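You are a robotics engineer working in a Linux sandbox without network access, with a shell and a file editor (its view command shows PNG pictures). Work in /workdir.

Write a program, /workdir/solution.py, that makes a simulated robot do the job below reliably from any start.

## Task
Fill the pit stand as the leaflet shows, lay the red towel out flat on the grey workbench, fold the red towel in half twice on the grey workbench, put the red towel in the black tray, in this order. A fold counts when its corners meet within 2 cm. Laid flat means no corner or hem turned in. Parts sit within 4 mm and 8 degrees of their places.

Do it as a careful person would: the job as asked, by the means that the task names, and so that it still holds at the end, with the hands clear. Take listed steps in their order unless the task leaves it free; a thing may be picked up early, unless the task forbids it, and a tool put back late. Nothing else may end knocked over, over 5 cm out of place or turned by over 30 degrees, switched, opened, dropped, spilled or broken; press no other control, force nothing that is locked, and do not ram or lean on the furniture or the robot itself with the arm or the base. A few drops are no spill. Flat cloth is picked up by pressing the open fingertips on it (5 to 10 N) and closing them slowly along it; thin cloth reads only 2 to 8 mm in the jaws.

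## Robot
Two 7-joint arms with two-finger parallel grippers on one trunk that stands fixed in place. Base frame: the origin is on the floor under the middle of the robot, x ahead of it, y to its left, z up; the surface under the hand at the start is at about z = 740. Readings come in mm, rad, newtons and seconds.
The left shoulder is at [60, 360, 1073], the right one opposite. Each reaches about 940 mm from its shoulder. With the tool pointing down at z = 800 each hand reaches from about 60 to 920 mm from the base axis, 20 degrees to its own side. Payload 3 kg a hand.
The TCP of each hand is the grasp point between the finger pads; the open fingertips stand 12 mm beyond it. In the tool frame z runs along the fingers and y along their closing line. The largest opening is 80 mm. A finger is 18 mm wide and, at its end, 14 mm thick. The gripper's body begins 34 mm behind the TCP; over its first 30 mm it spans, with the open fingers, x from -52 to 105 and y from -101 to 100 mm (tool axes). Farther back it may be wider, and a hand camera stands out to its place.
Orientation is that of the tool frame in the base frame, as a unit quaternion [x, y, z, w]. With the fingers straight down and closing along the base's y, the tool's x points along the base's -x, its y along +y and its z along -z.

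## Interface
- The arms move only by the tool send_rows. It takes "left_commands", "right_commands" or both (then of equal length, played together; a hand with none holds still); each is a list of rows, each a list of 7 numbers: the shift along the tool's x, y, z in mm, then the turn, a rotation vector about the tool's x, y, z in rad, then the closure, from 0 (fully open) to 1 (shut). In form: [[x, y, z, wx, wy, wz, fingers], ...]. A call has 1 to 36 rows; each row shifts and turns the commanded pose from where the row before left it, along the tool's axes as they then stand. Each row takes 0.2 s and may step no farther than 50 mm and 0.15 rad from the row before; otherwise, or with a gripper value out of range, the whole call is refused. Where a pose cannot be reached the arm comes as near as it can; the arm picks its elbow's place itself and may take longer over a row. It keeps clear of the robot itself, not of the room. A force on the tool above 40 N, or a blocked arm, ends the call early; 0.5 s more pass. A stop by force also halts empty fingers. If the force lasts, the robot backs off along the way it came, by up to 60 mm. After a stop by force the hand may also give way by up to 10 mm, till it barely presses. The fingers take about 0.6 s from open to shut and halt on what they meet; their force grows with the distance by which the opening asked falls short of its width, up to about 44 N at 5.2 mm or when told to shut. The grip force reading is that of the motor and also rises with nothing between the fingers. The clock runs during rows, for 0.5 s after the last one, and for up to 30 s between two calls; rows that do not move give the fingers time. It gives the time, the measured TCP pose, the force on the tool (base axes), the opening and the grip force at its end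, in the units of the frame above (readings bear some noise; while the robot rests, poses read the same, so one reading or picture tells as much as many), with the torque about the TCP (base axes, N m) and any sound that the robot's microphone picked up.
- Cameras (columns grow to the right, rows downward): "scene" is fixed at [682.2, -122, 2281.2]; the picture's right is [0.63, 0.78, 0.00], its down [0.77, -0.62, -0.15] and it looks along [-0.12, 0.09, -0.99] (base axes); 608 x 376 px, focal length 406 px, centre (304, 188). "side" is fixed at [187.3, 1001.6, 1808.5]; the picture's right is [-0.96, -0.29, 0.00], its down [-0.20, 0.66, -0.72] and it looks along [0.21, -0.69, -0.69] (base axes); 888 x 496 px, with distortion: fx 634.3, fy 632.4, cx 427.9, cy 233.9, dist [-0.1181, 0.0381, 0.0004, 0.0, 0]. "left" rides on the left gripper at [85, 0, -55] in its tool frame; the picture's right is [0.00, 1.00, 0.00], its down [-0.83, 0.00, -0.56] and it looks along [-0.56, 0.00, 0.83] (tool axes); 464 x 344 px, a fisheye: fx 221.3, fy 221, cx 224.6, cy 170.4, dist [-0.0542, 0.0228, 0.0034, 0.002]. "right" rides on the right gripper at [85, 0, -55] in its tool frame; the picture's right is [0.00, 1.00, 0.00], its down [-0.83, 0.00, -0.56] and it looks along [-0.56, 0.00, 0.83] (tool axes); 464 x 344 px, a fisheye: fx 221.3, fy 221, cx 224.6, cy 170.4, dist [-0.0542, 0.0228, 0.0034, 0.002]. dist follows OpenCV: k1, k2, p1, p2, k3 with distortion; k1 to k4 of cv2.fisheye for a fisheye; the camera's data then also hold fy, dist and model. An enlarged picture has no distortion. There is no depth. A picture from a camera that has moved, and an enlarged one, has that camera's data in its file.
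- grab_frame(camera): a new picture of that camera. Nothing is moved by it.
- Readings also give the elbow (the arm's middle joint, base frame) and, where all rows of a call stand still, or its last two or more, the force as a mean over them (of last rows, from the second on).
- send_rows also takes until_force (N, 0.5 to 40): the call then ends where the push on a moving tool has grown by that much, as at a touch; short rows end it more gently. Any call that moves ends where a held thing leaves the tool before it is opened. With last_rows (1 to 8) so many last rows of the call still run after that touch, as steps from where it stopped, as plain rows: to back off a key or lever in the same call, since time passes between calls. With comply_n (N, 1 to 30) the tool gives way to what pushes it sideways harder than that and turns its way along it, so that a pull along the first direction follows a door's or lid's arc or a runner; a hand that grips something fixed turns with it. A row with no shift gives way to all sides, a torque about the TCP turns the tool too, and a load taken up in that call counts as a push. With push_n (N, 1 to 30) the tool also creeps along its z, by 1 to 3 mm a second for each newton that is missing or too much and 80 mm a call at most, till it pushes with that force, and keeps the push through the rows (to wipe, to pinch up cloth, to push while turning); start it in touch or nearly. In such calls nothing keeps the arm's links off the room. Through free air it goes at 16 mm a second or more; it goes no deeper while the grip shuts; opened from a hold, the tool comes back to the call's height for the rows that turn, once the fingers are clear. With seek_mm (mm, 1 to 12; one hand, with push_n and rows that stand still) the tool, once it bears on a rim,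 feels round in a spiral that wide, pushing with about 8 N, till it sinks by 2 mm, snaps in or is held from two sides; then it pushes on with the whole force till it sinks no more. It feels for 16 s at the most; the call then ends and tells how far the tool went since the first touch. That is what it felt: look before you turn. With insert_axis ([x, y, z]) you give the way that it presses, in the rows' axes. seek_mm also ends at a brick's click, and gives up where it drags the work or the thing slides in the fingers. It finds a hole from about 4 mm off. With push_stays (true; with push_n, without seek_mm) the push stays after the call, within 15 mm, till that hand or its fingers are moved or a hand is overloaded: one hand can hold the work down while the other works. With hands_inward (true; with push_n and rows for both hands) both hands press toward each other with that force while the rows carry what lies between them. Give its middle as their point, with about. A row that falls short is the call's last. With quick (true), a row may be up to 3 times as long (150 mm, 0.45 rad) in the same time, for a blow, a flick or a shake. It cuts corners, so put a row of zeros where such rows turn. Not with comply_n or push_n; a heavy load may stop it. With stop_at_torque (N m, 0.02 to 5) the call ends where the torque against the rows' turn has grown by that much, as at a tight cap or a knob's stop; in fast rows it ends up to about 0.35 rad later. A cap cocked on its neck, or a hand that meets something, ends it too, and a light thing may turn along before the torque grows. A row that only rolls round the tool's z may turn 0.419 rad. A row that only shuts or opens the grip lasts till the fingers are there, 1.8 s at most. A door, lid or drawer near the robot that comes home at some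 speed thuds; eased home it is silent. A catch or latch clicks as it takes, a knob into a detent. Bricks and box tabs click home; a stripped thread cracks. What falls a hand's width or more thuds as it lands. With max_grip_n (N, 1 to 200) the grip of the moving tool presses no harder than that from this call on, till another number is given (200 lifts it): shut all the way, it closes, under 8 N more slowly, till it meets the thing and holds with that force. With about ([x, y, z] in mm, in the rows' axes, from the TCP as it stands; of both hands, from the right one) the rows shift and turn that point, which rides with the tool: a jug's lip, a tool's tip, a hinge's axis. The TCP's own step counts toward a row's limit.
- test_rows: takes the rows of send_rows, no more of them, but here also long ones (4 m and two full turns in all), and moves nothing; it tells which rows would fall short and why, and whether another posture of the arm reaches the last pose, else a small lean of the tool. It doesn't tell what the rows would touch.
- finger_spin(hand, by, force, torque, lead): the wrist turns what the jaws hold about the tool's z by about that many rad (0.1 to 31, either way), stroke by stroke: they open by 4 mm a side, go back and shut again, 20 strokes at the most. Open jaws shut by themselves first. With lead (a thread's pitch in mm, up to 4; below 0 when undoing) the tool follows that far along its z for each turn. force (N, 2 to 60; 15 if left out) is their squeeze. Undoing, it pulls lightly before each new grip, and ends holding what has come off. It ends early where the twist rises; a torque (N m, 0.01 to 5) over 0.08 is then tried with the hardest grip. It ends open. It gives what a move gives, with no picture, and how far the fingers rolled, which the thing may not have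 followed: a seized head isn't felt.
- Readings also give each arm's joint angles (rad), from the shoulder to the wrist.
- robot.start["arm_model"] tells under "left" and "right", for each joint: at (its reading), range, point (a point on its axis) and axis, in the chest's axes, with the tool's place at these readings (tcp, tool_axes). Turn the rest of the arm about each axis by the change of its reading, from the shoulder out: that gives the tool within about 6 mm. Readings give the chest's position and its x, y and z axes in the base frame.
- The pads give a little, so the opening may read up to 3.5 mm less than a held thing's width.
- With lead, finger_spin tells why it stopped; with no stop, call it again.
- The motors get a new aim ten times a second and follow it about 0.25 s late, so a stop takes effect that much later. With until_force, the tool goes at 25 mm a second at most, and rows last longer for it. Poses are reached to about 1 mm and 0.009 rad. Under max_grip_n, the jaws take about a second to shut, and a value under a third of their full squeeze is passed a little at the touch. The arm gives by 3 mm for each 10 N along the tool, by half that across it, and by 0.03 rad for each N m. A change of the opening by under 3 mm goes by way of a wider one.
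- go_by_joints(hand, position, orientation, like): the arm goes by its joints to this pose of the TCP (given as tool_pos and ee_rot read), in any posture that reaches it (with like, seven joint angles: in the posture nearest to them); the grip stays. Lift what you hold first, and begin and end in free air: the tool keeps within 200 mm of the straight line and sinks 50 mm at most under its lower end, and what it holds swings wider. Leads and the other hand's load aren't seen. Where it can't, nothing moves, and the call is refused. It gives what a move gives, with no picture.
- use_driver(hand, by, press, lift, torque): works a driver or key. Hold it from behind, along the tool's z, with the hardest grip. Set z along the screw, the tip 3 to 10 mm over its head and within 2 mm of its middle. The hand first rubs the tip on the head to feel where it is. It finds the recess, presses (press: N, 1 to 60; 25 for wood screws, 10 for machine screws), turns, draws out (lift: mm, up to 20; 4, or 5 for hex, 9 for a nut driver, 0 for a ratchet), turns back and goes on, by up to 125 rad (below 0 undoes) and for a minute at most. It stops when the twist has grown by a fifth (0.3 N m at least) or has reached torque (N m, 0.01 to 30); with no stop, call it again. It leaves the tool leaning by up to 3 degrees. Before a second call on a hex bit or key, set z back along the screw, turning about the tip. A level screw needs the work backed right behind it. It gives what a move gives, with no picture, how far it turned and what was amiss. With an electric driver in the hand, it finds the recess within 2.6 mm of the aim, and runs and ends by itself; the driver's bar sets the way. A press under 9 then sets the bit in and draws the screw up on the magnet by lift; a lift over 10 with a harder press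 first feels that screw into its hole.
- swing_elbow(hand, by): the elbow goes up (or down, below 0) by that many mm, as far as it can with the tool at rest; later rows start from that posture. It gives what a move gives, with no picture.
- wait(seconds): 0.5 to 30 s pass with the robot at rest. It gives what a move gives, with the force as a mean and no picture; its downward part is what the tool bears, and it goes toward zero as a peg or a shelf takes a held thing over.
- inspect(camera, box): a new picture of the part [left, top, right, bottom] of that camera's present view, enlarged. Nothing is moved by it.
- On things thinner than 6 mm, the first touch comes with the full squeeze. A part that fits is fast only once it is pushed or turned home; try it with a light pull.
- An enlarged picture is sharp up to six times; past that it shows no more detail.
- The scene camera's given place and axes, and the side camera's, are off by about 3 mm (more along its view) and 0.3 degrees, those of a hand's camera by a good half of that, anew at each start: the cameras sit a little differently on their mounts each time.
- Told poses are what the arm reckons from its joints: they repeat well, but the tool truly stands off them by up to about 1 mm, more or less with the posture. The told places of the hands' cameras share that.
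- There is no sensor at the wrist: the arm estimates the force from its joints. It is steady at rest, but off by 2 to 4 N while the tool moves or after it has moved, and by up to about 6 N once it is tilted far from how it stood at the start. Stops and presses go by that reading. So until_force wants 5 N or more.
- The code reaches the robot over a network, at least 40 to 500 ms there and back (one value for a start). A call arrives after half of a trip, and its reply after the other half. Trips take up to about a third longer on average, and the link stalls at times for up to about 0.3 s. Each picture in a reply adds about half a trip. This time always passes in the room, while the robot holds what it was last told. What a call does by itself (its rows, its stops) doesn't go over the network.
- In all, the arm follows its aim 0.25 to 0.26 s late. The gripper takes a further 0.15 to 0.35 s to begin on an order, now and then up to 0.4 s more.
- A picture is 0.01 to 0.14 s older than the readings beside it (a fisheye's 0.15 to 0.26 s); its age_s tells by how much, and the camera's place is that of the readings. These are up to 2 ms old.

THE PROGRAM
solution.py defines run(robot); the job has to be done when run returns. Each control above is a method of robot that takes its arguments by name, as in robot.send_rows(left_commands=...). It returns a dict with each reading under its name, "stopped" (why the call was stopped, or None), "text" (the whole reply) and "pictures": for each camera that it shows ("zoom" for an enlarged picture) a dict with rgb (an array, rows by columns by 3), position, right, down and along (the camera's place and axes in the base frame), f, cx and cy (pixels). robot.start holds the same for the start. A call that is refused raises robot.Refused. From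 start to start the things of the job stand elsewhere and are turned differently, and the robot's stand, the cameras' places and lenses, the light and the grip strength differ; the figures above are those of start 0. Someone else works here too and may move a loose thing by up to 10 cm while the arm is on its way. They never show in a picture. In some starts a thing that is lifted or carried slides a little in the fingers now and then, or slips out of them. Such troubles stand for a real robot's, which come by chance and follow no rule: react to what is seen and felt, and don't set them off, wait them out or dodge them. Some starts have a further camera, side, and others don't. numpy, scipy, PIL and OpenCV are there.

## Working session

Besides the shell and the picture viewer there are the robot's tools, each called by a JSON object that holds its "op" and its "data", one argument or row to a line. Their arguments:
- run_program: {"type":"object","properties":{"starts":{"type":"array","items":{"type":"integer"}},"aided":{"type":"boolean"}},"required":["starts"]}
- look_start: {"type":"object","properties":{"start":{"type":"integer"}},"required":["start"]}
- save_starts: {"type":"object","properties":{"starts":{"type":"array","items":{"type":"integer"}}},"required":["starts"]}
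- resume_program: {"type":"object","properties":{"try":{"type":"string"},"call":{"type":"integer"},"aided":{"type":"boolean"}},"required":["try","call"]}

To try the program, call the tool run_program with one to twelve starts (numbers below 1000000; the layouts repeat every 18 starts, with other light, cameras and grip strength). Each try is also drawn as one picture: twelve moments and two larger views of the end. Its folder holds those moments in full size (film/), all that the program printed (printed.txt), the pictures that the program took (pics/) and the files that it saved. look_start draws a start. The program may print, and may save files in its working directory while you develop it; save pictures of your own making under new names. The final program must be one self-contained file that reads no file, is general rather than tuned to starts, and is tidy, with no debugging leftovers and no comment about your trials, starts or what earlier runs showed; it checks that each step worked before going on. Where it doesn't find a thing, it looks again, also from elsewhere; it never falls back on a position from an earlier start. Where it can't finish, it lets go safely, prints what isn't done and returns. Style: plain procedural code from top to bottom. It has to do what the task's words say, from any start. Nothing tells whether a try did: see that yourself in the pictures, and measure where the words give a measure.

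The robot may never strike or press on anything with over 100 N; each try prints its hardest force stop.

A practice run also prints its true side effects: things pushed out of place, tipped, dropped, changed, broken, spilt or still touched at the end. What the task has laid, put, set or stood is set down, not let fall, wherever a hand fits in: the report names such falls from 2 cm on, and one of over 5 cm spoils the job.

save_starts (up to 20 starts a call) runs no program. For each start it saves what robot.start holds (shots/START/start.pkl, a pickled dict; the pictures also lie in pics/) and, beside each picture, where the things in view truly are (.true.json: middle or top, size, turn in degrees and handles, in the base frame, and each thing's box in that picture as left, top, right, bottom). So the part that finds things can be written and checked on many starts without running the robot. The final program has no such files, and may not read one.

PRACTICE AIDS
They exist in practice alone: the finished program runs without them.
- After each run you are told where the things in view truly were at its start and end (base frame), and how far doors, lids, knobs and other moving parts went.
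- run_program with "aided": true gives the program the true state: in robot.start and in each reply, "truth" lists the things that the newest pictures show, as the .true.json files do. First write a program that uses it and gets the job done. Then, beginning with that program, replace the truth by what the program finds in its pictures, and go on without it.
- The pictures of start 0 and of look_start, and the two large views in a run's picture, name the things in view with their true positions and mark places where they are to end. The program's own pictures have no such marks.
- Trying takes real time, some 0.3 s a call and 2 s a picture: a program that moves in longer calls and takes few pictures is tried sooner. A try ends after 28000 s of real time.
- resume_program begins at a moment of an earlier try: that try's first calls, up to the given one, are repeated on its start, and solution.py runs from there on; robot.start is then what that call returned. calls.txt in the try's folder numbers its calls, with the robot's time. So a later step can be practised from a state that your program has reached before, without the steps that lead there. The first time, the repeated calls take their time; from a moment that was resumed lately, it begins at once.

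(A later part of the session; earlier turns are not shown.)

```bash
cd /workdir && ls src && wc -l src/*.py && cat mk && cat src/g_towel.py
```

```text
a_core.py
b_cam.py
c_fit.py
d_scene.py
dev.py
e_stand.py
f_cloth.py
g_towel.py
h_run.py
shim.py
x0.py
x1.py
x2.py
x3.py
x4.py
   523 src/a_core.py
    94 src/b_cam.py
   245 src/c_fit.py
   288 src/d_scene.py
    51 src/dev.py
   554 src/e_stand.py
   145 src/f_cloth.py
   519 src/g_towel.py
    25 src/h_run.py
    18 src/shim.py
   106 src/x0.py
     6 src/x1.py
    10 src/x2.py
    22 src/x3.py
     5 src/x4.py
  2611 total
#!/bin/bash
cd /workdir; : > solution.py; for p in "$@"; do cat src/$p.py >> solution.py; done; python3 -m py_compile solution.py
# ---------------------------------------------------------------- handling the towel

INSET = 16.0
PINCH_HOVER = 110.0
GENTLE_GRIP = 15.0
HANG = 250.0
RUN_UP = 225.0
# By the layers that are pinched at a hem (0: only the topmost, away from the hem): the opening, the hand's slant,
# and the height from which the fingertips feel their way down.
PINCH_OPENING = {0: 28.0, 1: 44.0, 2: 44.0, 4: 60.0}
SLANT = {0: 0.0, 1: 4.5, 2: 9.0, 4: 13.5}
FEEL_FROM = {0: 22.0, 1: 10.0, 2: 10.0, 4: 16.0}
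# By the layers that are folded over: how far short of their goal the fingers stop, since they have gathered some cloth,
# and how far to the side, since the upper layers shift back in the next fold and on the way into the tray.
GATHERED = {1: {'left': 38.0, 'right': 30.0}, 2: {'left': 26.0, 'right': 26.0}}
FOLD_OFFSET = {1: {'left': 11.0, 'right': 8.0}, 2: {'left': -7.0, 'right': -7.0}}
# Gathering a hem draws the towel over the bench. By the layers: how far it was drawn, and how far the stroke moves on.
DRAWN = 12.0
MAKE_UP = {1: ((-1, 8, 16), (31, 4, -4)), 2: ((-8, 4, 20, 32), (28, 16, -16, -28))}
# A slide of the tray is a shift along x and y and a turn about its middle. So far off its place the tray may be left.
TRAY_PLAY = np.array([18.0, 18.0, 8.0])


def strokes(path, outward, onward, layers, every=1, slants=0.0, **notes):
    """The ways for a hand to pinch so many layers at a hem and take its fingertips along a path.

    One finger comes down beside the hem, on its outward side; the hand slants so that this finger reaches the bench.
    A slant is a level vector: where the hand's top goes, and by how many degrees. In the end the hand leaves onward
    and upward. The planner gets only every so many poses of the path.
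    """
    options, outward, slants = [], np.broadcast_to(outward, np.shape(path)), np.zeros(np.shape(path)) + slants
    slants[0] = SLANT[layers] * outward[0]
    for side, lean in itertools.product((-90, 90), (0, -8, 8, -16, 16, -24, 22)):
        course = [shift(place) @ turn(np.cross(UP, slant), length(slant))
                  @ pointing_down(np.zeros(3), heading(out) + side, lean) @ shift(0, 0, -12)
                  for place, out, slant in zip(path, outward, slants)]
        poses = [raised(course[0], PINCH_HOVER), *course[::every], shift(22 * onward + 80 * UP) @ course[-1]]
        options.append(dict(notes, opening=PINCH_OPENING[layers], course=np.array(course), onward=onward, lean=(side, lean),
                            poses=poses, cost=(abs(lean) + length(slants[-1])) / 8))
    return options


def plan_strokes(options, ignore=()):
    """The best way for each of the hands to make one of its strokes; None if there is none."""
    opening = next(iter(options.values()))[0]['opening']
    if len(options) == 2:
        best = best_pair(options, opening, ignore)
        return best and {hand: best[hand] for hand in HANDS}
    (hand, choices), = options.items()
    ways = ways_to_do(hand, choices, opening, ignore, S['parked'][OTHER[hand]])
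    return {hand: ways[0]} if ways else None


def cheapest(plans):
    return min(filter(None, plans), key=lambda plan: sum(stroke['cost'] for stroke in plan.values()), default=None)


def plan_for_either_hand(options):
    return cheapest(plan_strokes({hand: options}) for hand in HANDS)


def go_by_corner(hand, stroke, towel):
    """Shifts the stroke to where the hand sees the corner that it is to pinch."""
    stroke['shifted'] = corner_shift(hand, towel, stroke['corner'], np.zeros(3))
    stroke['course'] = shift(stroke['shifted']) @ stroke['course']


def go_by_goal(hand, stroke, towel):
    """Shifts a fold's stroke to where the hand sees its goal; that also tells how much cloth the fingers hold."""
    expected, onward = stroke['shifted'] - DRAWN * stroke['onward'], stroke['onward']
    offset = corner_shift(hand, towel, stroke['goal'], expected) - expected
    offset += (np.interp(DRAWN - offset @ onward, *MAKE_UP[towel['layers']]) - offset @ onward) * onward
    stroke['course'] = shift(offset) @ stroke['course']


def pinch(plan, towel, above):
    """Pinches the towel where the planned strokes begin; the fingertips feel their way down from so far above."""
    park('left')
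    if 'right' not in plan:
        park('right')
    for hand in reversed(plan):
        travel(hand, plan[hand]['joints'][0])
    move({hand: [stroke['opening']] for hand, stroke in plan.items()})
    for hand, stroke in plan.items():
        go_by_corner(hand, stroke, towel)
    tools = {hand: stroke['course'][0] @ shift(0, 0, -above) for hand, stroke in plan.items()}
    move({hand: [raised(tool, 20), tool] for hand, tool in tools.items()}, pace=20.0)
    for hand, stroke in plan.items():
        corner_shift(hand, towel, stroke['corner'], stroke['shifted'])
    S['strokes'] = {hand: stroke['course'][:1] for hand, stroke in plan.items()}
    for force, wider in ((7.0, 0), (9.0, 8), (10.0, 16)):
        move({hand: int(3 + 0.4 * above) * [plan[hand]['opening'] + wider] + 6 * [0.0] for hand in tools},
             push_n=force, max_grip_n=GENTLE_GRIP)
        log('pinched', [(h, plan[h]['lean'], pose_of(h)[2, 3], width_of(h)) for h in tools])
        tools = {hand: tool for hand, tool in tools.items() if width_of(hand) < 1.0}
        if not tools:
            return
        move({hand: [pose_of(hand) @ shift(0, 0, -8), plan[hand]['opening'] + wider + 8] for hand in tools})
    raise Trouble('the fingers do not catch the towel')


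def follow(plan, *stretch, pace=25.0):
    """Takes the pinched towel along a stretch of the planned strokes; tells whether it is still in the fingers."""
    S['strokes'] = {hand: stroke['course'] for hand, stroke in plan.items()}
    move({hand: stroke['course'][slice(*stretch)] for hand, stroke in plan.items()}, pace=pace)
    return min(map(width_of, plan)) > 1.0


def release(plan, sense=1):
    """Opens the fingers gently, tips the gathered hem over and rises."""
    move({hand: [width_of(hand) + wider for wider in (6, 13, 20)] for hand in plan})
    S['strokes'] = {}
    move({hand: [shift(sense * on * stroke['onward'] + up * UP) @ pose_of(hand) for on, up in ((0, 6), (22, 12), (22, 80))]
          for hand, stroke in plan.items()}, pace=15.0)


def set_towel_down():
    """Takes what the fingers hold of the towel to the end of their strokes, and lets go of it there."""
    if S['strokes']:
        passed = max(length(place_of(course - pose_of(hand))).argmin() for hand, course in S['strokes'].items())
        move({hand: course[passed:] for hand, course in S['strokes'].items()}, pace=20.0, may_stop=True)
        move({hand: [20.0, 32.0] for hand in S['strokes']}, may_stop=True)
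        S['strokes'] = {}
    for hand in HANDS:
        rise(hand)


# ---------------------------------------------------------------- folding

def arc(begin, end):
    """The way of a hem that is folded over. It comes down at a low angle, so that the cloth stays taut."""
    angle = np.linspace(0, np.pi, 13)[:, None]
    left = (1 + np.cos(angle)) / 2
    return end - left * (end - begin) + np.minimum(0.38 * np.sin(angle), 0.55 * left) * length(end - begin) * UP


def plan_fold(corners, layers):
    """The strokes that fold one layer from right to left, or two layers away from the robot; None if there are none."""
    corners = np.roll(corners, layers - 2, 0)
    options = {}
    for hand, (corner, goal, beside, across) in (('left', corners[[0, 3, 1, 2]]), ('right', corners[[1, 2, 0, 3]])):
        onward, offset = unit(goal - corner), FOLD_OFFSET[layers][hand] * unit(corners[1] - corners[0])
        path = arc(corner + INSET * (onward + unit(beside - corner)),
                   goal + offset - GATHERED[layers][hand] * onward + INSET * unit(across - goal) + (2 * LAYER * layers - 1) * UP)
        options[hand] = strokes(path, -onward, onward, layers, 6, corner=corner, goal=goal)
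    return plan_strokes(options)


def fold(towel):
    """Folds the towel in half; on the way the hands look where the corners have to go."""
    plan = plan_fold(quadrangle(towel), towel['layers'])
    if not plan:
        S['sheet'] = None
        return lay_flat(towel)
    pinch(plan, towel, FEEL_FROM[towel['layers']])
    peek('pinched')
    if not follow(plan, 1, 5):
        follow(plan, 3, None, -1)
        return release(plan, -1)
    follow(plan, 5, 9)
    S['folds'] += 1
    S['corners laid'] = [(stroke['goal'], 0.0) for stroke in plan.values()]
    for hand, stroke in plan.items():
        go_by_goal(hand, stroke, towel)
    peek('mid')
    follow(plan, 9, None, pace=15.0)
    for hand, stroke in plan.items():
        look(hand, carry(shift(stroke['goal'] - 10 * stroke['onward']), ring(45, 0))); tw('goal_' + hand)
        look(hand, carry(shift((stroke['goal'] + stroke['corner']) / 2 - 10 * stroke['onward']), ring(45, 5))); tw('crease_' + hand)
    peek('end')
    release(plan)
    for hand, stroke in plan.items():
        look(hand, carry(shift(stroke['goal'] - 10 * stroke['onward']), ring(60, 0))); tw('after_' + hand)


# ---------------------------------------------------------------- making room

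def edge_of(pose, size=TOWEL_SIZE):
    corners = rectangle(pose, size)
    return np.linspace(corners, np.roll(corners, 1, 0), 12).reshape(-1, 3)


def slid_tray(slide):
    """The tray's pose when it is slid so from its own place."""
    x, y, angle = slide - S['tray slid']
    return shift(x, y, 0) @ S['poses']['tray'] @ turn(UP, angle)


@contextlib.contextmanager
def supposing_tray(slide):
    """Lets the planner suppose for a while that the tray is slid so."""
    tray = S['poses']['tray']
    note('tray', 'tray', slid_tray(slide))
    yield
    note('tray', 'tray', tray)


def tray_aside(edges):
    """How far to the right of its place the tray has to be to clear each of the edges; infinite if the bench ends before."""
    tray = slid_tray(0)
    most = carry(inverse(S['poses']['bench']), solid_of('tray', tray))[:, 1].min() + BENCH_SIZE[1] / 2 - 10
    asides = np.arange(0, max(most, 1), 10)
    local = (edges + asides[:, None, None, None] * (0, 1, 0) - place_of(tray)) @ tray[:3, :3]
    enough = length(np.maximum(np.abs(local[..., :2]) - TRAY_SIZE / 2, 0)).min(-1) > 40
    return np.where(enough.any(0), asides[enough.argmax(0)], np.inf)


def can_fold_on(sheet, aside, size):
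    """Tells whether both folds can be made on a towel of this size."""
    with supposing_tray((0, -aside, 0)):
        return (plan_fold(rectangle(sheet @ shift(6, size[1] / 2 - 74, 0), (size[0], 148)), 2)
                and plan_fold(rectangle(sheet @ shift(6, 0, 0), size), 1))


def choose_sheet():
    """Where the towel is to be laid flat."""
    middle = place_of(S['poses']['bench'])
    sheets = np.array([shift(at_height(middle + (x, y, 0), CLOTH_Z)) @ turn(UP, angle)
                       for x in range(-250, -120, 10) for y in range(-280, -60, 10) for angle in range(-16, 17, 8)])
    edges = np.array([edge_of(sheet) for sheet in sheets])
    aside = tray_aside(edges)
    balls = np.vstack([carry(pointing_down((x, 146, 14), 90, 8), HAND_BALLS[:, :3]) for x in (-135, 122)])
    balls = np.array([carry(sheet, balls) for sheet in sheets])
    hand_room = np.min([(distance_to(name, balls) - np.tile(HAND_BALLS[:, 3], 2)).min(1)
                        for name in S['obstacles'] if name != 'tray'], 0)
    room = free_room(edges, ['tray']).min(1)
    room_ahead = free_room(edges + (HANG - 150) * sheets[:, None, :3, 0], ['tray']).min(1)
    cost = (length((place_of(sheets) - (530, -90, CLOTH_Z)) / 70) ** 2 + [abs(heading(sheet[:3, 0]) + 5) / 8 for sheet in sheets]
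            + 3 * gap_cost(room - 6) + np.maximum(30 - hand_room, 0) / 4 + 8 * (hand_room < 0) + np.maximum(-room_ahead, 0) / 5
            + 2 * (aside > 0) + aside / 60 + 50 * (room < 6))
    likely = []
    while len(likely) < 20 and np.isfinite(cost.min()):
        likely.append(cost.argmin())
        cost += 5 * (length(edges - edges[likely[-1]]).max(1) < 20)
    for spare, best in itertools.product(((30, 12), (14, 8), (2, 2)), likely):
        if can_fold_on(sheets[best], aside[best], TOWEL_SIZE + spare):
            log('sheet', spare, likely.index(best), place_of(sheets[best]) - middle, round(heading(sheets[best][:3, 0])), 'aside', aside[best], 'room %.0f hand %.0f' % (room[best], hand_room[best]))
            return sheets[best]
    raise Trouble('there is no room to lay the towel flat')


def find_tray(views):
    """Finds the tray anew in the first of the views that shows it; gives the slide from where it was thought to be."""
    before = S['poses']['tray']
    for view in views:
        pose, share = refine(view, SHAPES['tray'], before, ON_THE_LEVEL, 5.0)
        log('tray share', view['camera'], share, place_of(pose - before))
        if share < 0.55:
            pose = find_large(view, 'tray') if 'along' not in view else None
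        if pose is not None:
            note('tray', 'tray', pose)
            return np.array([*place_of(pose - before)[:2], wrap(heading(pose[:3, 0]) - heading(before[:3, 0]), 90)])
    raise Trouble('the tray is not seen')


def depth_in_tray(places):
    """How far inside the tray's rim the places are."""
    return (TRAY_SIZE / 2 - np.abs(carry(inverse(S['poses']['tray']), places)[..., :2])).min(-1)


def look_at_tray(hand):
    return find_tray(itertools.chain([look(hand, solid_of('tray', S['poses']['tray']))], clear_views()))


def slide_tray(slide, towel):
    """Takes the tray by its rim, clear of the towel, and slides it till it is so far from its own place."""
    tray, options = S['poses']['tray'], []
    motions = [slid_tray(part) @ inverse(tray) for part in np.linspace(S['tray slid'], slide, 3)]
    for quarter, half in enumerate(np.tile(TRAY_SIZE / 2, 2)):
        side = tray @ turn(UP, 90 * quarter) @ shift(half + 3.5, 0, 18)
        sides = np.array([motion @ side for motion in motions])
        dislike = (3 * abs(side[:3, 1] @ unit(place_of(sides[-1] - side)))
                   + max(35 - length((towel['rim'] - place_of(side))[:, :2]).min(), 0) / 2)
        options += [dict(o, cost=o['cost'] + dislike, outward=side[:3, 0])
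                    for o in strokes(place_of(sides), sides[:, :3, 0], np.zeros(3), 0)]
    plan = plan_strokes({'right': options}, ['tray'])
    if not plan:
        raise Trouble('the tray cannot be slid')
    park('left')
    travel('right', plan['right']['joints'][0])
    move({'right': [26.0]})
    offset = look_at_tray('right')
    if length(offset) > 12 or length(joints_of('right') - plan['right']['joints'][0]) > 0.3:
        return
    begin = shift(*offset[:2], 0) @ plan['right']['course'][0]
    move({'right': [raised(begin, 20)]}, pace=20.0)
    if lower_to_touch('right', begin, 8.0) and pose_of('right')[2, 3] > begin[2, 3] + 6:
        raise Trouble('the hand met something at the rim of the tray')
    course = [motion @ shift(-5 * plan['right']['outward']) @ begin for motion in motions[1:]]
    for steps in ([8.0, 0.0, 0.0, 0.0], course, [18.0], [raised(course[-1], 80)]):
        move({'right': steps}, pace=12.0, may_stop=True, max_grip_n=200.0)
    note('tray', 'tray', slid_tray(slide))
    S['tray slid'] = np.array(slide, float)
    S['tray slid'] += look_at_tray('right')
    log('tray slid', S['tray slid'], 'asked', np.array(slide))


# ---------------------------------------------------------------- laying the towel flat

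def corner_pinch(corner, toward, layers):
    """Where to pinch a corner, and the way out across the hem that runs most nearly in that direction."""
    hem, other = sorted(corner['hems'], key=lambda hem: -hem @ toward)
    inward = unit(other - (other @ hem) * hem)
    return corner['place'] + INSET * (1 if layers else 2) * (inward + hem * (1 + max(other @ hem, 0))), -inward


def drag(towel, corner, layers, path, above):
    """Takes a corner along a path, which is reckoned from where it lies; False if no hand can."""
    options = []
    for toward in corner['hems']:
        begin, outward = corner_pinch(corner, toward, layers)
        options += strokes(begin + [np.zeros(3), *path], outward, outward, layers, corner=corner['place'])
    plan = plan_for_either_hand(options)
    if plan:
        log('drag', list(plan), path[-1])
        pinch(plan, towel, above)
        follow(plan, 1, None)
        release(plan)
        S['corners laid'] = [(corner['place'] + path[-1], corner['doubt'] - 1)]
    return bool(plan)


def drag_closer(towel, corner, layers):
    """Pulls the towel by a corner toward the near left of its place, into the left hand's reach."""
    by = carry(S['sheet'], (-40, 110, 0)) - corner['place']
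    by = unit(by) * min(length(by), np.clip(length((corner['place'] - shoulder('left'))[:2]) - 750, 80, 260))
    return length(by) > 50 and drag(towel, corner, layers, [45 * UP, 0.8 * by + 40 * UP, by + 3 * UP], FEEL_FROM[layers])


def shake_out(towel):
    """Lifts a folded or bunched towel high by one layer of a corner and trails it onto its place; False if no hand can."""
    def doubt(corner):
        return corner['doubt'] / 2 - corner['place'] @ way(45) / 60 + (S['shakes'] + S['troubles']) * S['chance'].random()

    for corner, side in itertools.product(sorted(towel['corners'], key=doubt), (1, -1)):
        top, end = carry(S['sheet'], [(190, -110 * side, 400), (-100, 110 * side, 10)]) - corner['place']
        if drag(towel, corner, 0, [250 * UP, top, end], 45.0 if depth_in_tray(corner['place']) > -60 else FEEL_FROM[0]):
            S['shakes'] += 1
            return True
    return False


def plan_spread(sheet, corners, layers):
    """The strokes that lift the towel by two corners, let it hang and draw it down onto the bench; or None.

    They go farther than the towel is long: the drag pulls out pleats, and a hem that has turned under.
    """
    across = corners['left']['place'] - corners['right']['place']
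    options, span, ahead = {}, length(across) - 2 * INSET, sheet[:3, 0]
    for hand in HANDS:
        begin, outward = corner_pinch(corners[hand], -SIDE[hand] * across, layers)
        slack, taut = SIDE[hand] * min(span - 20, 230) / 2, SIDE[hand] * (TOWEL_SIZE[1] / 2 - INSET - 1.5)
        path = carry(sheet, [(HANG, slack, 330), (HANG, taut, 330), (HANG - 4, taut, 295), (HANG - 70, taut, 245),
                             (65, taut, 140), (-40, taut, 45), (-114, taut, 3)])
        outward = 2 * [outward] + 7 * [np.sign(outward @ np.cross(across, UP)) * ahead]
        options[hand] = [option for last in (0, 14) for option in strokes(
            [begin, begin + 170 * UP, *path], outward, -ahead, layers, 2,
            np.outer((0, 0, -22, -22, -22, -18, -10, 0, last), ahead), corner=corners[hand]['place'])]
    return plan_strokes(options)


def spread(towel, corners, layers):
    """Spreads the towel by two corners; False if the hands can't."""
    plan = plan_spread(S['sheet'], corners, layers)
    if not plan:
        return False
    log('spread', layers)
    pinch(plan, towel, FEEL_FROM[layers])
    S['spreads'] += 1
    follow(plan, 1, 3, pace=30.0)
    if move({hand: [plan[hand]['course'][3]] for hand in HANDS}, pace=5.0, may_stop=True, until_force=7.0):
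        for hand, stroke in plan.items():
            short = place_of(pose_of(hand) - stroke['course'][3])
            stroke['course'] = shift(short + 2 * unit(short)) @ stroke['course']
    follow(plan, 4, None)
    log('pinched widths', width_of('left'), width_of('right'))
    release(plan)
    S['corners laid'] = [(place_of(stroke['course'][-1]) + 25 * stroke['onward'], corners[hand]['doubt'] + 0.5)
                         for hand, stroke in plan.items()]
    return True


def lay_flat(towel):
    """One step toward a flat towel: makes room, pulls it within reach, or spreads it by two corners."""
    if S['sheet'] is None:
        S['sheet'] = choose_sheet()
    S['folds'], S['in tray'] = None, False
    if depth_in_tray(towel['rim']).max() > 20:
        if not shake_out(towel):
            raise Trouble('no hand can take the towel off the tray')
        return None
    if level_distance('tray', edge_of(S['sheet'])).min() < 22:
        aside = tray_aside(edge_of(S['sheet'])[None])[0]
        if np.isinf(aside):
            S['sheet'] = None
            raise Trouble('the tray is in the way')
        return slide_tray((0, -aside, 0), towel)
    if S['spreads'] and towel['size'].max() < 230 and shake_out(towel):
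        return None

    def doubt(pair):
        across = pair[0]['place'] - pair[1]['place']
        return (pair[0]['doubt'] + pair[1]['doubt'] + max(length(across) - 335, 150 - length(across), 0) / 10
                + abs(wrap(heading(across) - 90)) / 90 + S['spreads'] * S['chance'].random())

    stacked = shortfall(towel) < 40 and towel['size'].prod() < 0.7 * TOWEL_SIZE.prod()
    layers = 0 if S['spreads'] and stacked else 1
    pairs = sorted(((doubt(pair), *pair) for pair in itertools.permutations(towel['corners'], 2)
                    if pair[0]['place'][1] > pair[1]['place'][1] - 100), key=lambda entry: entry[0])
    log('pairs', [(round(d, 1), l['place'][:2].astype(int), r['place'][:2].astype(int)) for d, l, r in pairs[:3]])
    while pairs:
        likely = [entry for entry in pairs if entry[0] < pairs[0][0] + 1.5]
        pairs = pairs[len(likely):]
        if (any(spread(towel, {'left': left, 'right': right}, layers) for _, left, right in likely)
                or any(drag_closer(towel, corner, layers) for corner in likely[0][1:])):
            return None
    raise Trouble('no hand can get at a corner of the towel')


# ---------------------------------------------------------------- putting the towel away

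def closed_corner(towel):
    return towel['rim'][np.argmax(towel['rim'] @ towel['pose'][:3, :3] @ way(-135))]


def diagonal(tray, place):
    """The tray's pose on the bench, with x along the diagonal that leads away from the place."""
    return min((raised_to(tray, BENCH_Z) @ turn(UP, 45 + 90 * quarter) for quarter in range(4)),
               key=lambda pose: carry(inverse(pose), place)[0])


def plan_transfer(towel, slide):
    """The stroke that draws the folded towel by its closed corner over a corner of the tray, slid so; or None.

    The open corners trail on the bench and over the rim, which keeps them together as long as the way is straight.
    """
    apex = closed_corner(towel)
    tray = diagonal(slid_tray(slide), apex)
    onward, outward = tray[:3, 0], unit(apex - towel['rim'].mean(0))
    begin = apex - 22 * outward + 6 * UP
    path = [begin, begin + 28 * UP, *carry(tray, [(x, 0, z) for x, z in PAR['path']])]
    cost = (max(385 - length((path[-1] - shoulder('right'))[:2]), 0) / 12 + abs(wrap(heading(onward) - heading(outward))) / 12
            + max(length(carry(inverse(tray), apex)[:2] + (RUN_UP, 0)) - 20, 0) + 3 * (slide is not S['tray slid']))
    with supposing_tray(slide):
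        return plan_for_either_hand([dict(option, cost=option['cost'] + cost) for slant in (0, 15) for option in strokes(
            path, 2 * [outward] + 5 * [onward], onward, 4, slants=-slant * onward, corner=apex, slide=slide)])


def slides_in_line(apex):
    """The slides after which the tray stands free, with its diagonal pointing at the towel's closed corner."""
    home = slid_tray(0)
    for bearing in range(-145, -80, 10):
        slide = np.array([*(apex + RUN_UP * way(bearing) - place_of(home))[:2], wrap(bearing + 127 - heading(home[:3, 0]), 90) + 8])
        edge = edge_of(slid_tray(slide), TRAY_SIZE)
        if free_room(np.maximum(edge, (apex[0] - 150, -np.inf, 0)), ['tray']).min() > 8 and bench_margin(edge).min() > -40:
            yield slide


def put_in_tray(towel):
    """Draws the folded towel into the tray, or first slides the tray into line."""
    plan = cheapest(plan_transfer(towel, slide) for slide in [S['tray slid'], *slides_in_line(closed_corner(towel))])
    if not plan:
        return lay_flat(towel)
    hand, = plan
    log('transfer', hand, plan[hand]['lean'], plan[hand]['cost'], plan[hand]['slide'], heading(plan[hand]['onward']), PAR['path'][1])
    if plan[hand]['slide'] is not S['tray slid']:
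        return slide_tray(plan[hand]['slide'], towel)
    pinch(plan, towel, FEEL_FROM[4])
    peek('held', hand)
    S['in tray'] = True
    follow(plan, 1, 3, pace=12.0)
    with contextlib.suppress(Trouble):
        close_view = look(hand, solid_of('tray', S['poses']['tray'])); tw('at rim')
        moved = find_tray(itertools.chain([close_view], itertools.islice(charts(), len(S['fixed']))))
        if length(moved) > 10:
            plan[hand]['course'] = shift(*moved[:2], 0) @ plan[hand]['course']
    for k in range(3, 7):
        follow(plan, k, k + 1, pace=12.0); look('scene', solid_of('tray', shift(-100 * plan[hand]['onward']) @ S['poses']['tray'])); tw('st%d' % k)
    return release(plan)


def tend_towel():
    """Looks how far the towel has got and takes the next step; tells whether all is done."""
    towel = see_towel(2 ** (S['folds'] or 0))
    tw('seen'); log('size', towel['size'], 'short %.0f' % shortfall(towel))
    with contextlib.suppress(Trouble):
        find_tray([towel['view']])
    if S['folds']:
        for k in (0, 3) if S['folds'] == 1 else (3,):
            with contextlib.suppress(Trouble):
                look_straight_down('right' if S['in tray'] else 'left', quadrangle(towel)[k]); tw('top_%d' % k)
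    if S['folds'] == 2 and PAR.pop('redo', 0):
        lay_flat(towel)
        return False
    if lies_flat(towel):
        S.update({'folds': 0, 'spreads': 1, 'shakes': 0, 'flat size': towel['size']})
        fold(dict(towel, layers=1))
    elif S['folds'] and lies_folded(towel, S['flat size'] / (1, 2)):
        S['folds'] = 1
        fold(dict(towel, layers=2))
    elif S['folds'] != 2 or not lies_folded(towel, S['flat size'] / 2):
        lay_flat(towel)
    elif depth_in_tray(towel['rim']).max() < 0:
        put_in_tray(towel)
    elif depth_in_tray(towel['rim']).min() < -8:
        lay_flat(towel)
    elif (np.abs(S['tray slid']) > TRAY_PLAY).any():
        slide_tray((0, 0, 0), towel)
    else:
        return True
    return False


def begin_with_towel():
    forget('towel')
    S.update({'folds': None, 'spreads': 0, 'shakes': 0, 'sheet': None, 'corners laid': [], 'strokes': {},
              'tray slid': np.zeros(3), 'in tray': False})
```

```bash
cd /workdir && cat src/h_run.py src/dev.py src/x2.py src/x4.py && cat tmp/fake.py
```

```text
# ---------------------------------------------------------------- the job

def what_is_left():
    """The steps that are not done, in their order."""
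    parts = [f'seat the {part["name"]}' for part in S['parts'] if not part['seated']]
    steps = ['lay the towel flat', 'fold it once', 'fold it again', 'put it in the tray, with the tray at its place']
    return parts + steps[0 if S.get('folds') is None else S['folds'] + 1:]


def run(robot):
    prepare(robot)
    read_cameras()
    list_parts()
    let_go_safely = free_hands
    try:
        fill_stand()
        persist(require, free_hands, 'tray')
        begin_with_towel()
        let_go_safely = set_towel_down
        persist(tend_towel, set_towel_down)
        print('The stand is filled, and the towel lies folded in the tray.')
    except Trouble as trouble:
        print(f'Stopped, because {trouble}. Not done: {"; ".join(what_is_left())}.')
    with contextlib.suppress(Trouble):
        let_go_safely()
import pickle, time
np.set_printoptions(precision=1, suppress=True, linewidth=200)
def log(*a):
    with open('log.txt','a') as f: print('%6.1f #%d'%(S['now'].get('time_s',0),S.get('ncall',0)),*a,file=f)
_call=call
def call(control,**a):
    S['ncall']=S.get('ncall',0)+1
    r=_call(control,**a)
    if control!='inspect':
        with open('joints.txt','a') as f: print(S['ncall'],r['time_s'],control[:4],*[x for h in HANDS for x in (np.round(r[h+'_joint angles'],2).tolist(),np.round(r[h+'_tool_pos']).astype(int).tolist(),r[h+'_width'],int(length(r[h+'_ft_force'])))],file=f)
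    if r.get('time_s',0)>PAR.get('cap',1e9): raise TimeoutError
    for l in r['text'].split('\n'):
        if not l.startswith(('left_','right_','time_s','chest','left joints','right joints','stops so','hardest press')) and len(l)>6 and 'of its own' not in l: log('  >>',control,l[:260])
    if r.get('truth'): S['lasttruth']=r['truth']
    for t in r.get('truth') or []:
        S.setdefault('truth',{})[t['name']]=t
    return r
def keep(v):
    S['nview']=n=S.get('nview',0)+1; v['n']=n
    pickle.dump(dict(v,truth=S.get('lasttruth'),now={k:x for k,x in S['now'].items() if k not in('pictures','text','arm_model','truth')}),open('v%03d.pkl'%n,'wb')); log('view',n,v['camera'])
    return v
_look=look; _chart=chart
def look(*a,**k): return keep(_look(*a,**k))
def chart(*a,**k): return keep(_chart(*a,**k))
import traceback
def _wrap(name,after):
    f=globals()[name]
    def g(*a,**k):
        r=f(*a,**k); after(r,*a,**k); return r
    globals()[name]=g
_wrap('find_part',lambda r,v,p,*a,**k: log('find',p['name'],v['camera'],'%.2f'%S['score'],None if r is None else (carry(r,middle_of(SHAPES[p['kind']])),r[:3,2])))
_pick=pick
def pick(*a): log('plan',S['plan']); return _pick(*a)
_wrap('look_at_held',lambda r,h: log('held',h,S['score'],'w %.1f'%width_of(h),place_of(S['held'][h][1]),S['held'][h][1][:3,2]*57.3,err(S['held'][h][0],r,pose_of(h))))
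def err(part,pose,tool):
    c=carry(pose,middle_of(SHAPES[part['kind']])); ts=[t for t in S.get('lasttruth') or [] if part['kind'] in t['name']]
    if not ts: return ''
    t=min(ts,key=lambda t:length(t['centre']-c)); tilt=np.degrees(np.arccos(np.clip(pose[2,2],-1,1)))
    return 'err %.1f %.1f %.1f / %.0f'%(*((c-t['centre'])@tool[:3,:3]),min(tilt-t['tilt'],tilt-180+t['tilt'],key=abs))
PAR={}
def tw(tag):
    t=[t for t in S.get('lasttruth') or [] if t['name']=='red towel']
    if t:
        c=np.array(t[0]['own_corners']); d=length(c[:,None,:2]-c[None,:,:2])
        log('TOWEL',tag,t[0]['lies_open'],'top',t[0]['top_z'],c.astype(int).tolist(),np.sort(d[np.triu_indices(4,1)]).round())
def peek(tag,hand=None):
    hand=hand or max(HANDS,key=lambda h:pose_of(h)[0,3]-pose_of(h)[2,3]); keep(enlarge(hand,(90,50),(360,290))); tw(tag)
def dump():
    pickle.dump({k:v for k,v in S.items() if k not in('robot','now','cameras')},open('S%d.pkl'%S['ncall'],'wb'))
_tend=globals().get('tend_towel')
def tend_towel(): log('STEP'); dump(); return _tend()
def run(robot):
    prepare(robot); read_cameras(); list_parts()
    pickle.dump(robot.start,open('start.pkl','wb'))
    PAR.update(cap=1400,redo=1,one=int(robot.start['pictures']['scene']['rgb'].sum())%3==0)
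    try:
        survey(); look_down_on_stand()
        for p in S['parts'][:5]:
            if centre_of(p)[1]<S['poses']['bench'][1,3]+215: persist(seat_part,free_hands,p)
        begin_with_towel(); persist(tend_towel,set_towel_down); log('DONE')
    except Exception as e: log(traceback.format_exc()); print(repr(e))
_run=run
def run(robot):
    pickle.dump(robot.start,open('start.pkl','wb')); PAR['cap']=2000
    try: _run(robot); log('DONE')
    except Exception as e: log(traceback.format_exc()); print(repr(e))
__name__='x'
exec(open('/workdir/tmp/t2.py').read())
PAR=dict(redo=1,one=int(os.environ.get("ONE",0))); peek=tw=look_down_on=lambda *a:None
def call(control,**a):
    if control=='go_by_joints': put_arm(a['hand'],a['like'])
    elif control=='send_rows':
        for h in HANDS:
            for r in a.get(h+'_commands',[]):
                assert length(r[:3])<=50 and length(r[3:6])<=.15,r
                g=pose_of(h)@nudge(r[:6]); q,ok=solve_joints(h,joints_of(h)[None],g[None],5); put_arm(h,q[0]); S['now'][h+'_width']=max(80*(1-r[6]),4)
                if not ok[0] or (q<S['arms'][h]['low']-.06).any() or (q>S['arms'][h]['high']+.06).any(): print('LIMIT',h,q)
    else: raise Exception(control)
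    return {'stopped':None}
corner_shift=lambda h,t,c,e:e
def look(*a): return None
def refine(*a,**k): return a[2],.8
look_at_tray=lambda h:np.zeros(3)
find_tray=lambda v:np.zeros(3)
run=sys.argv[1]; seq=[int(n) for n in sys.argv[2:]]
def clear_views():
    for h in HANDS: rise(h)
    park('left'); park('right',True); yield V(run,seq.pop(0))
filled(int(run.split('start')[1])%18)
while seq: print('--',seq[0]); print(tend_towel())
```

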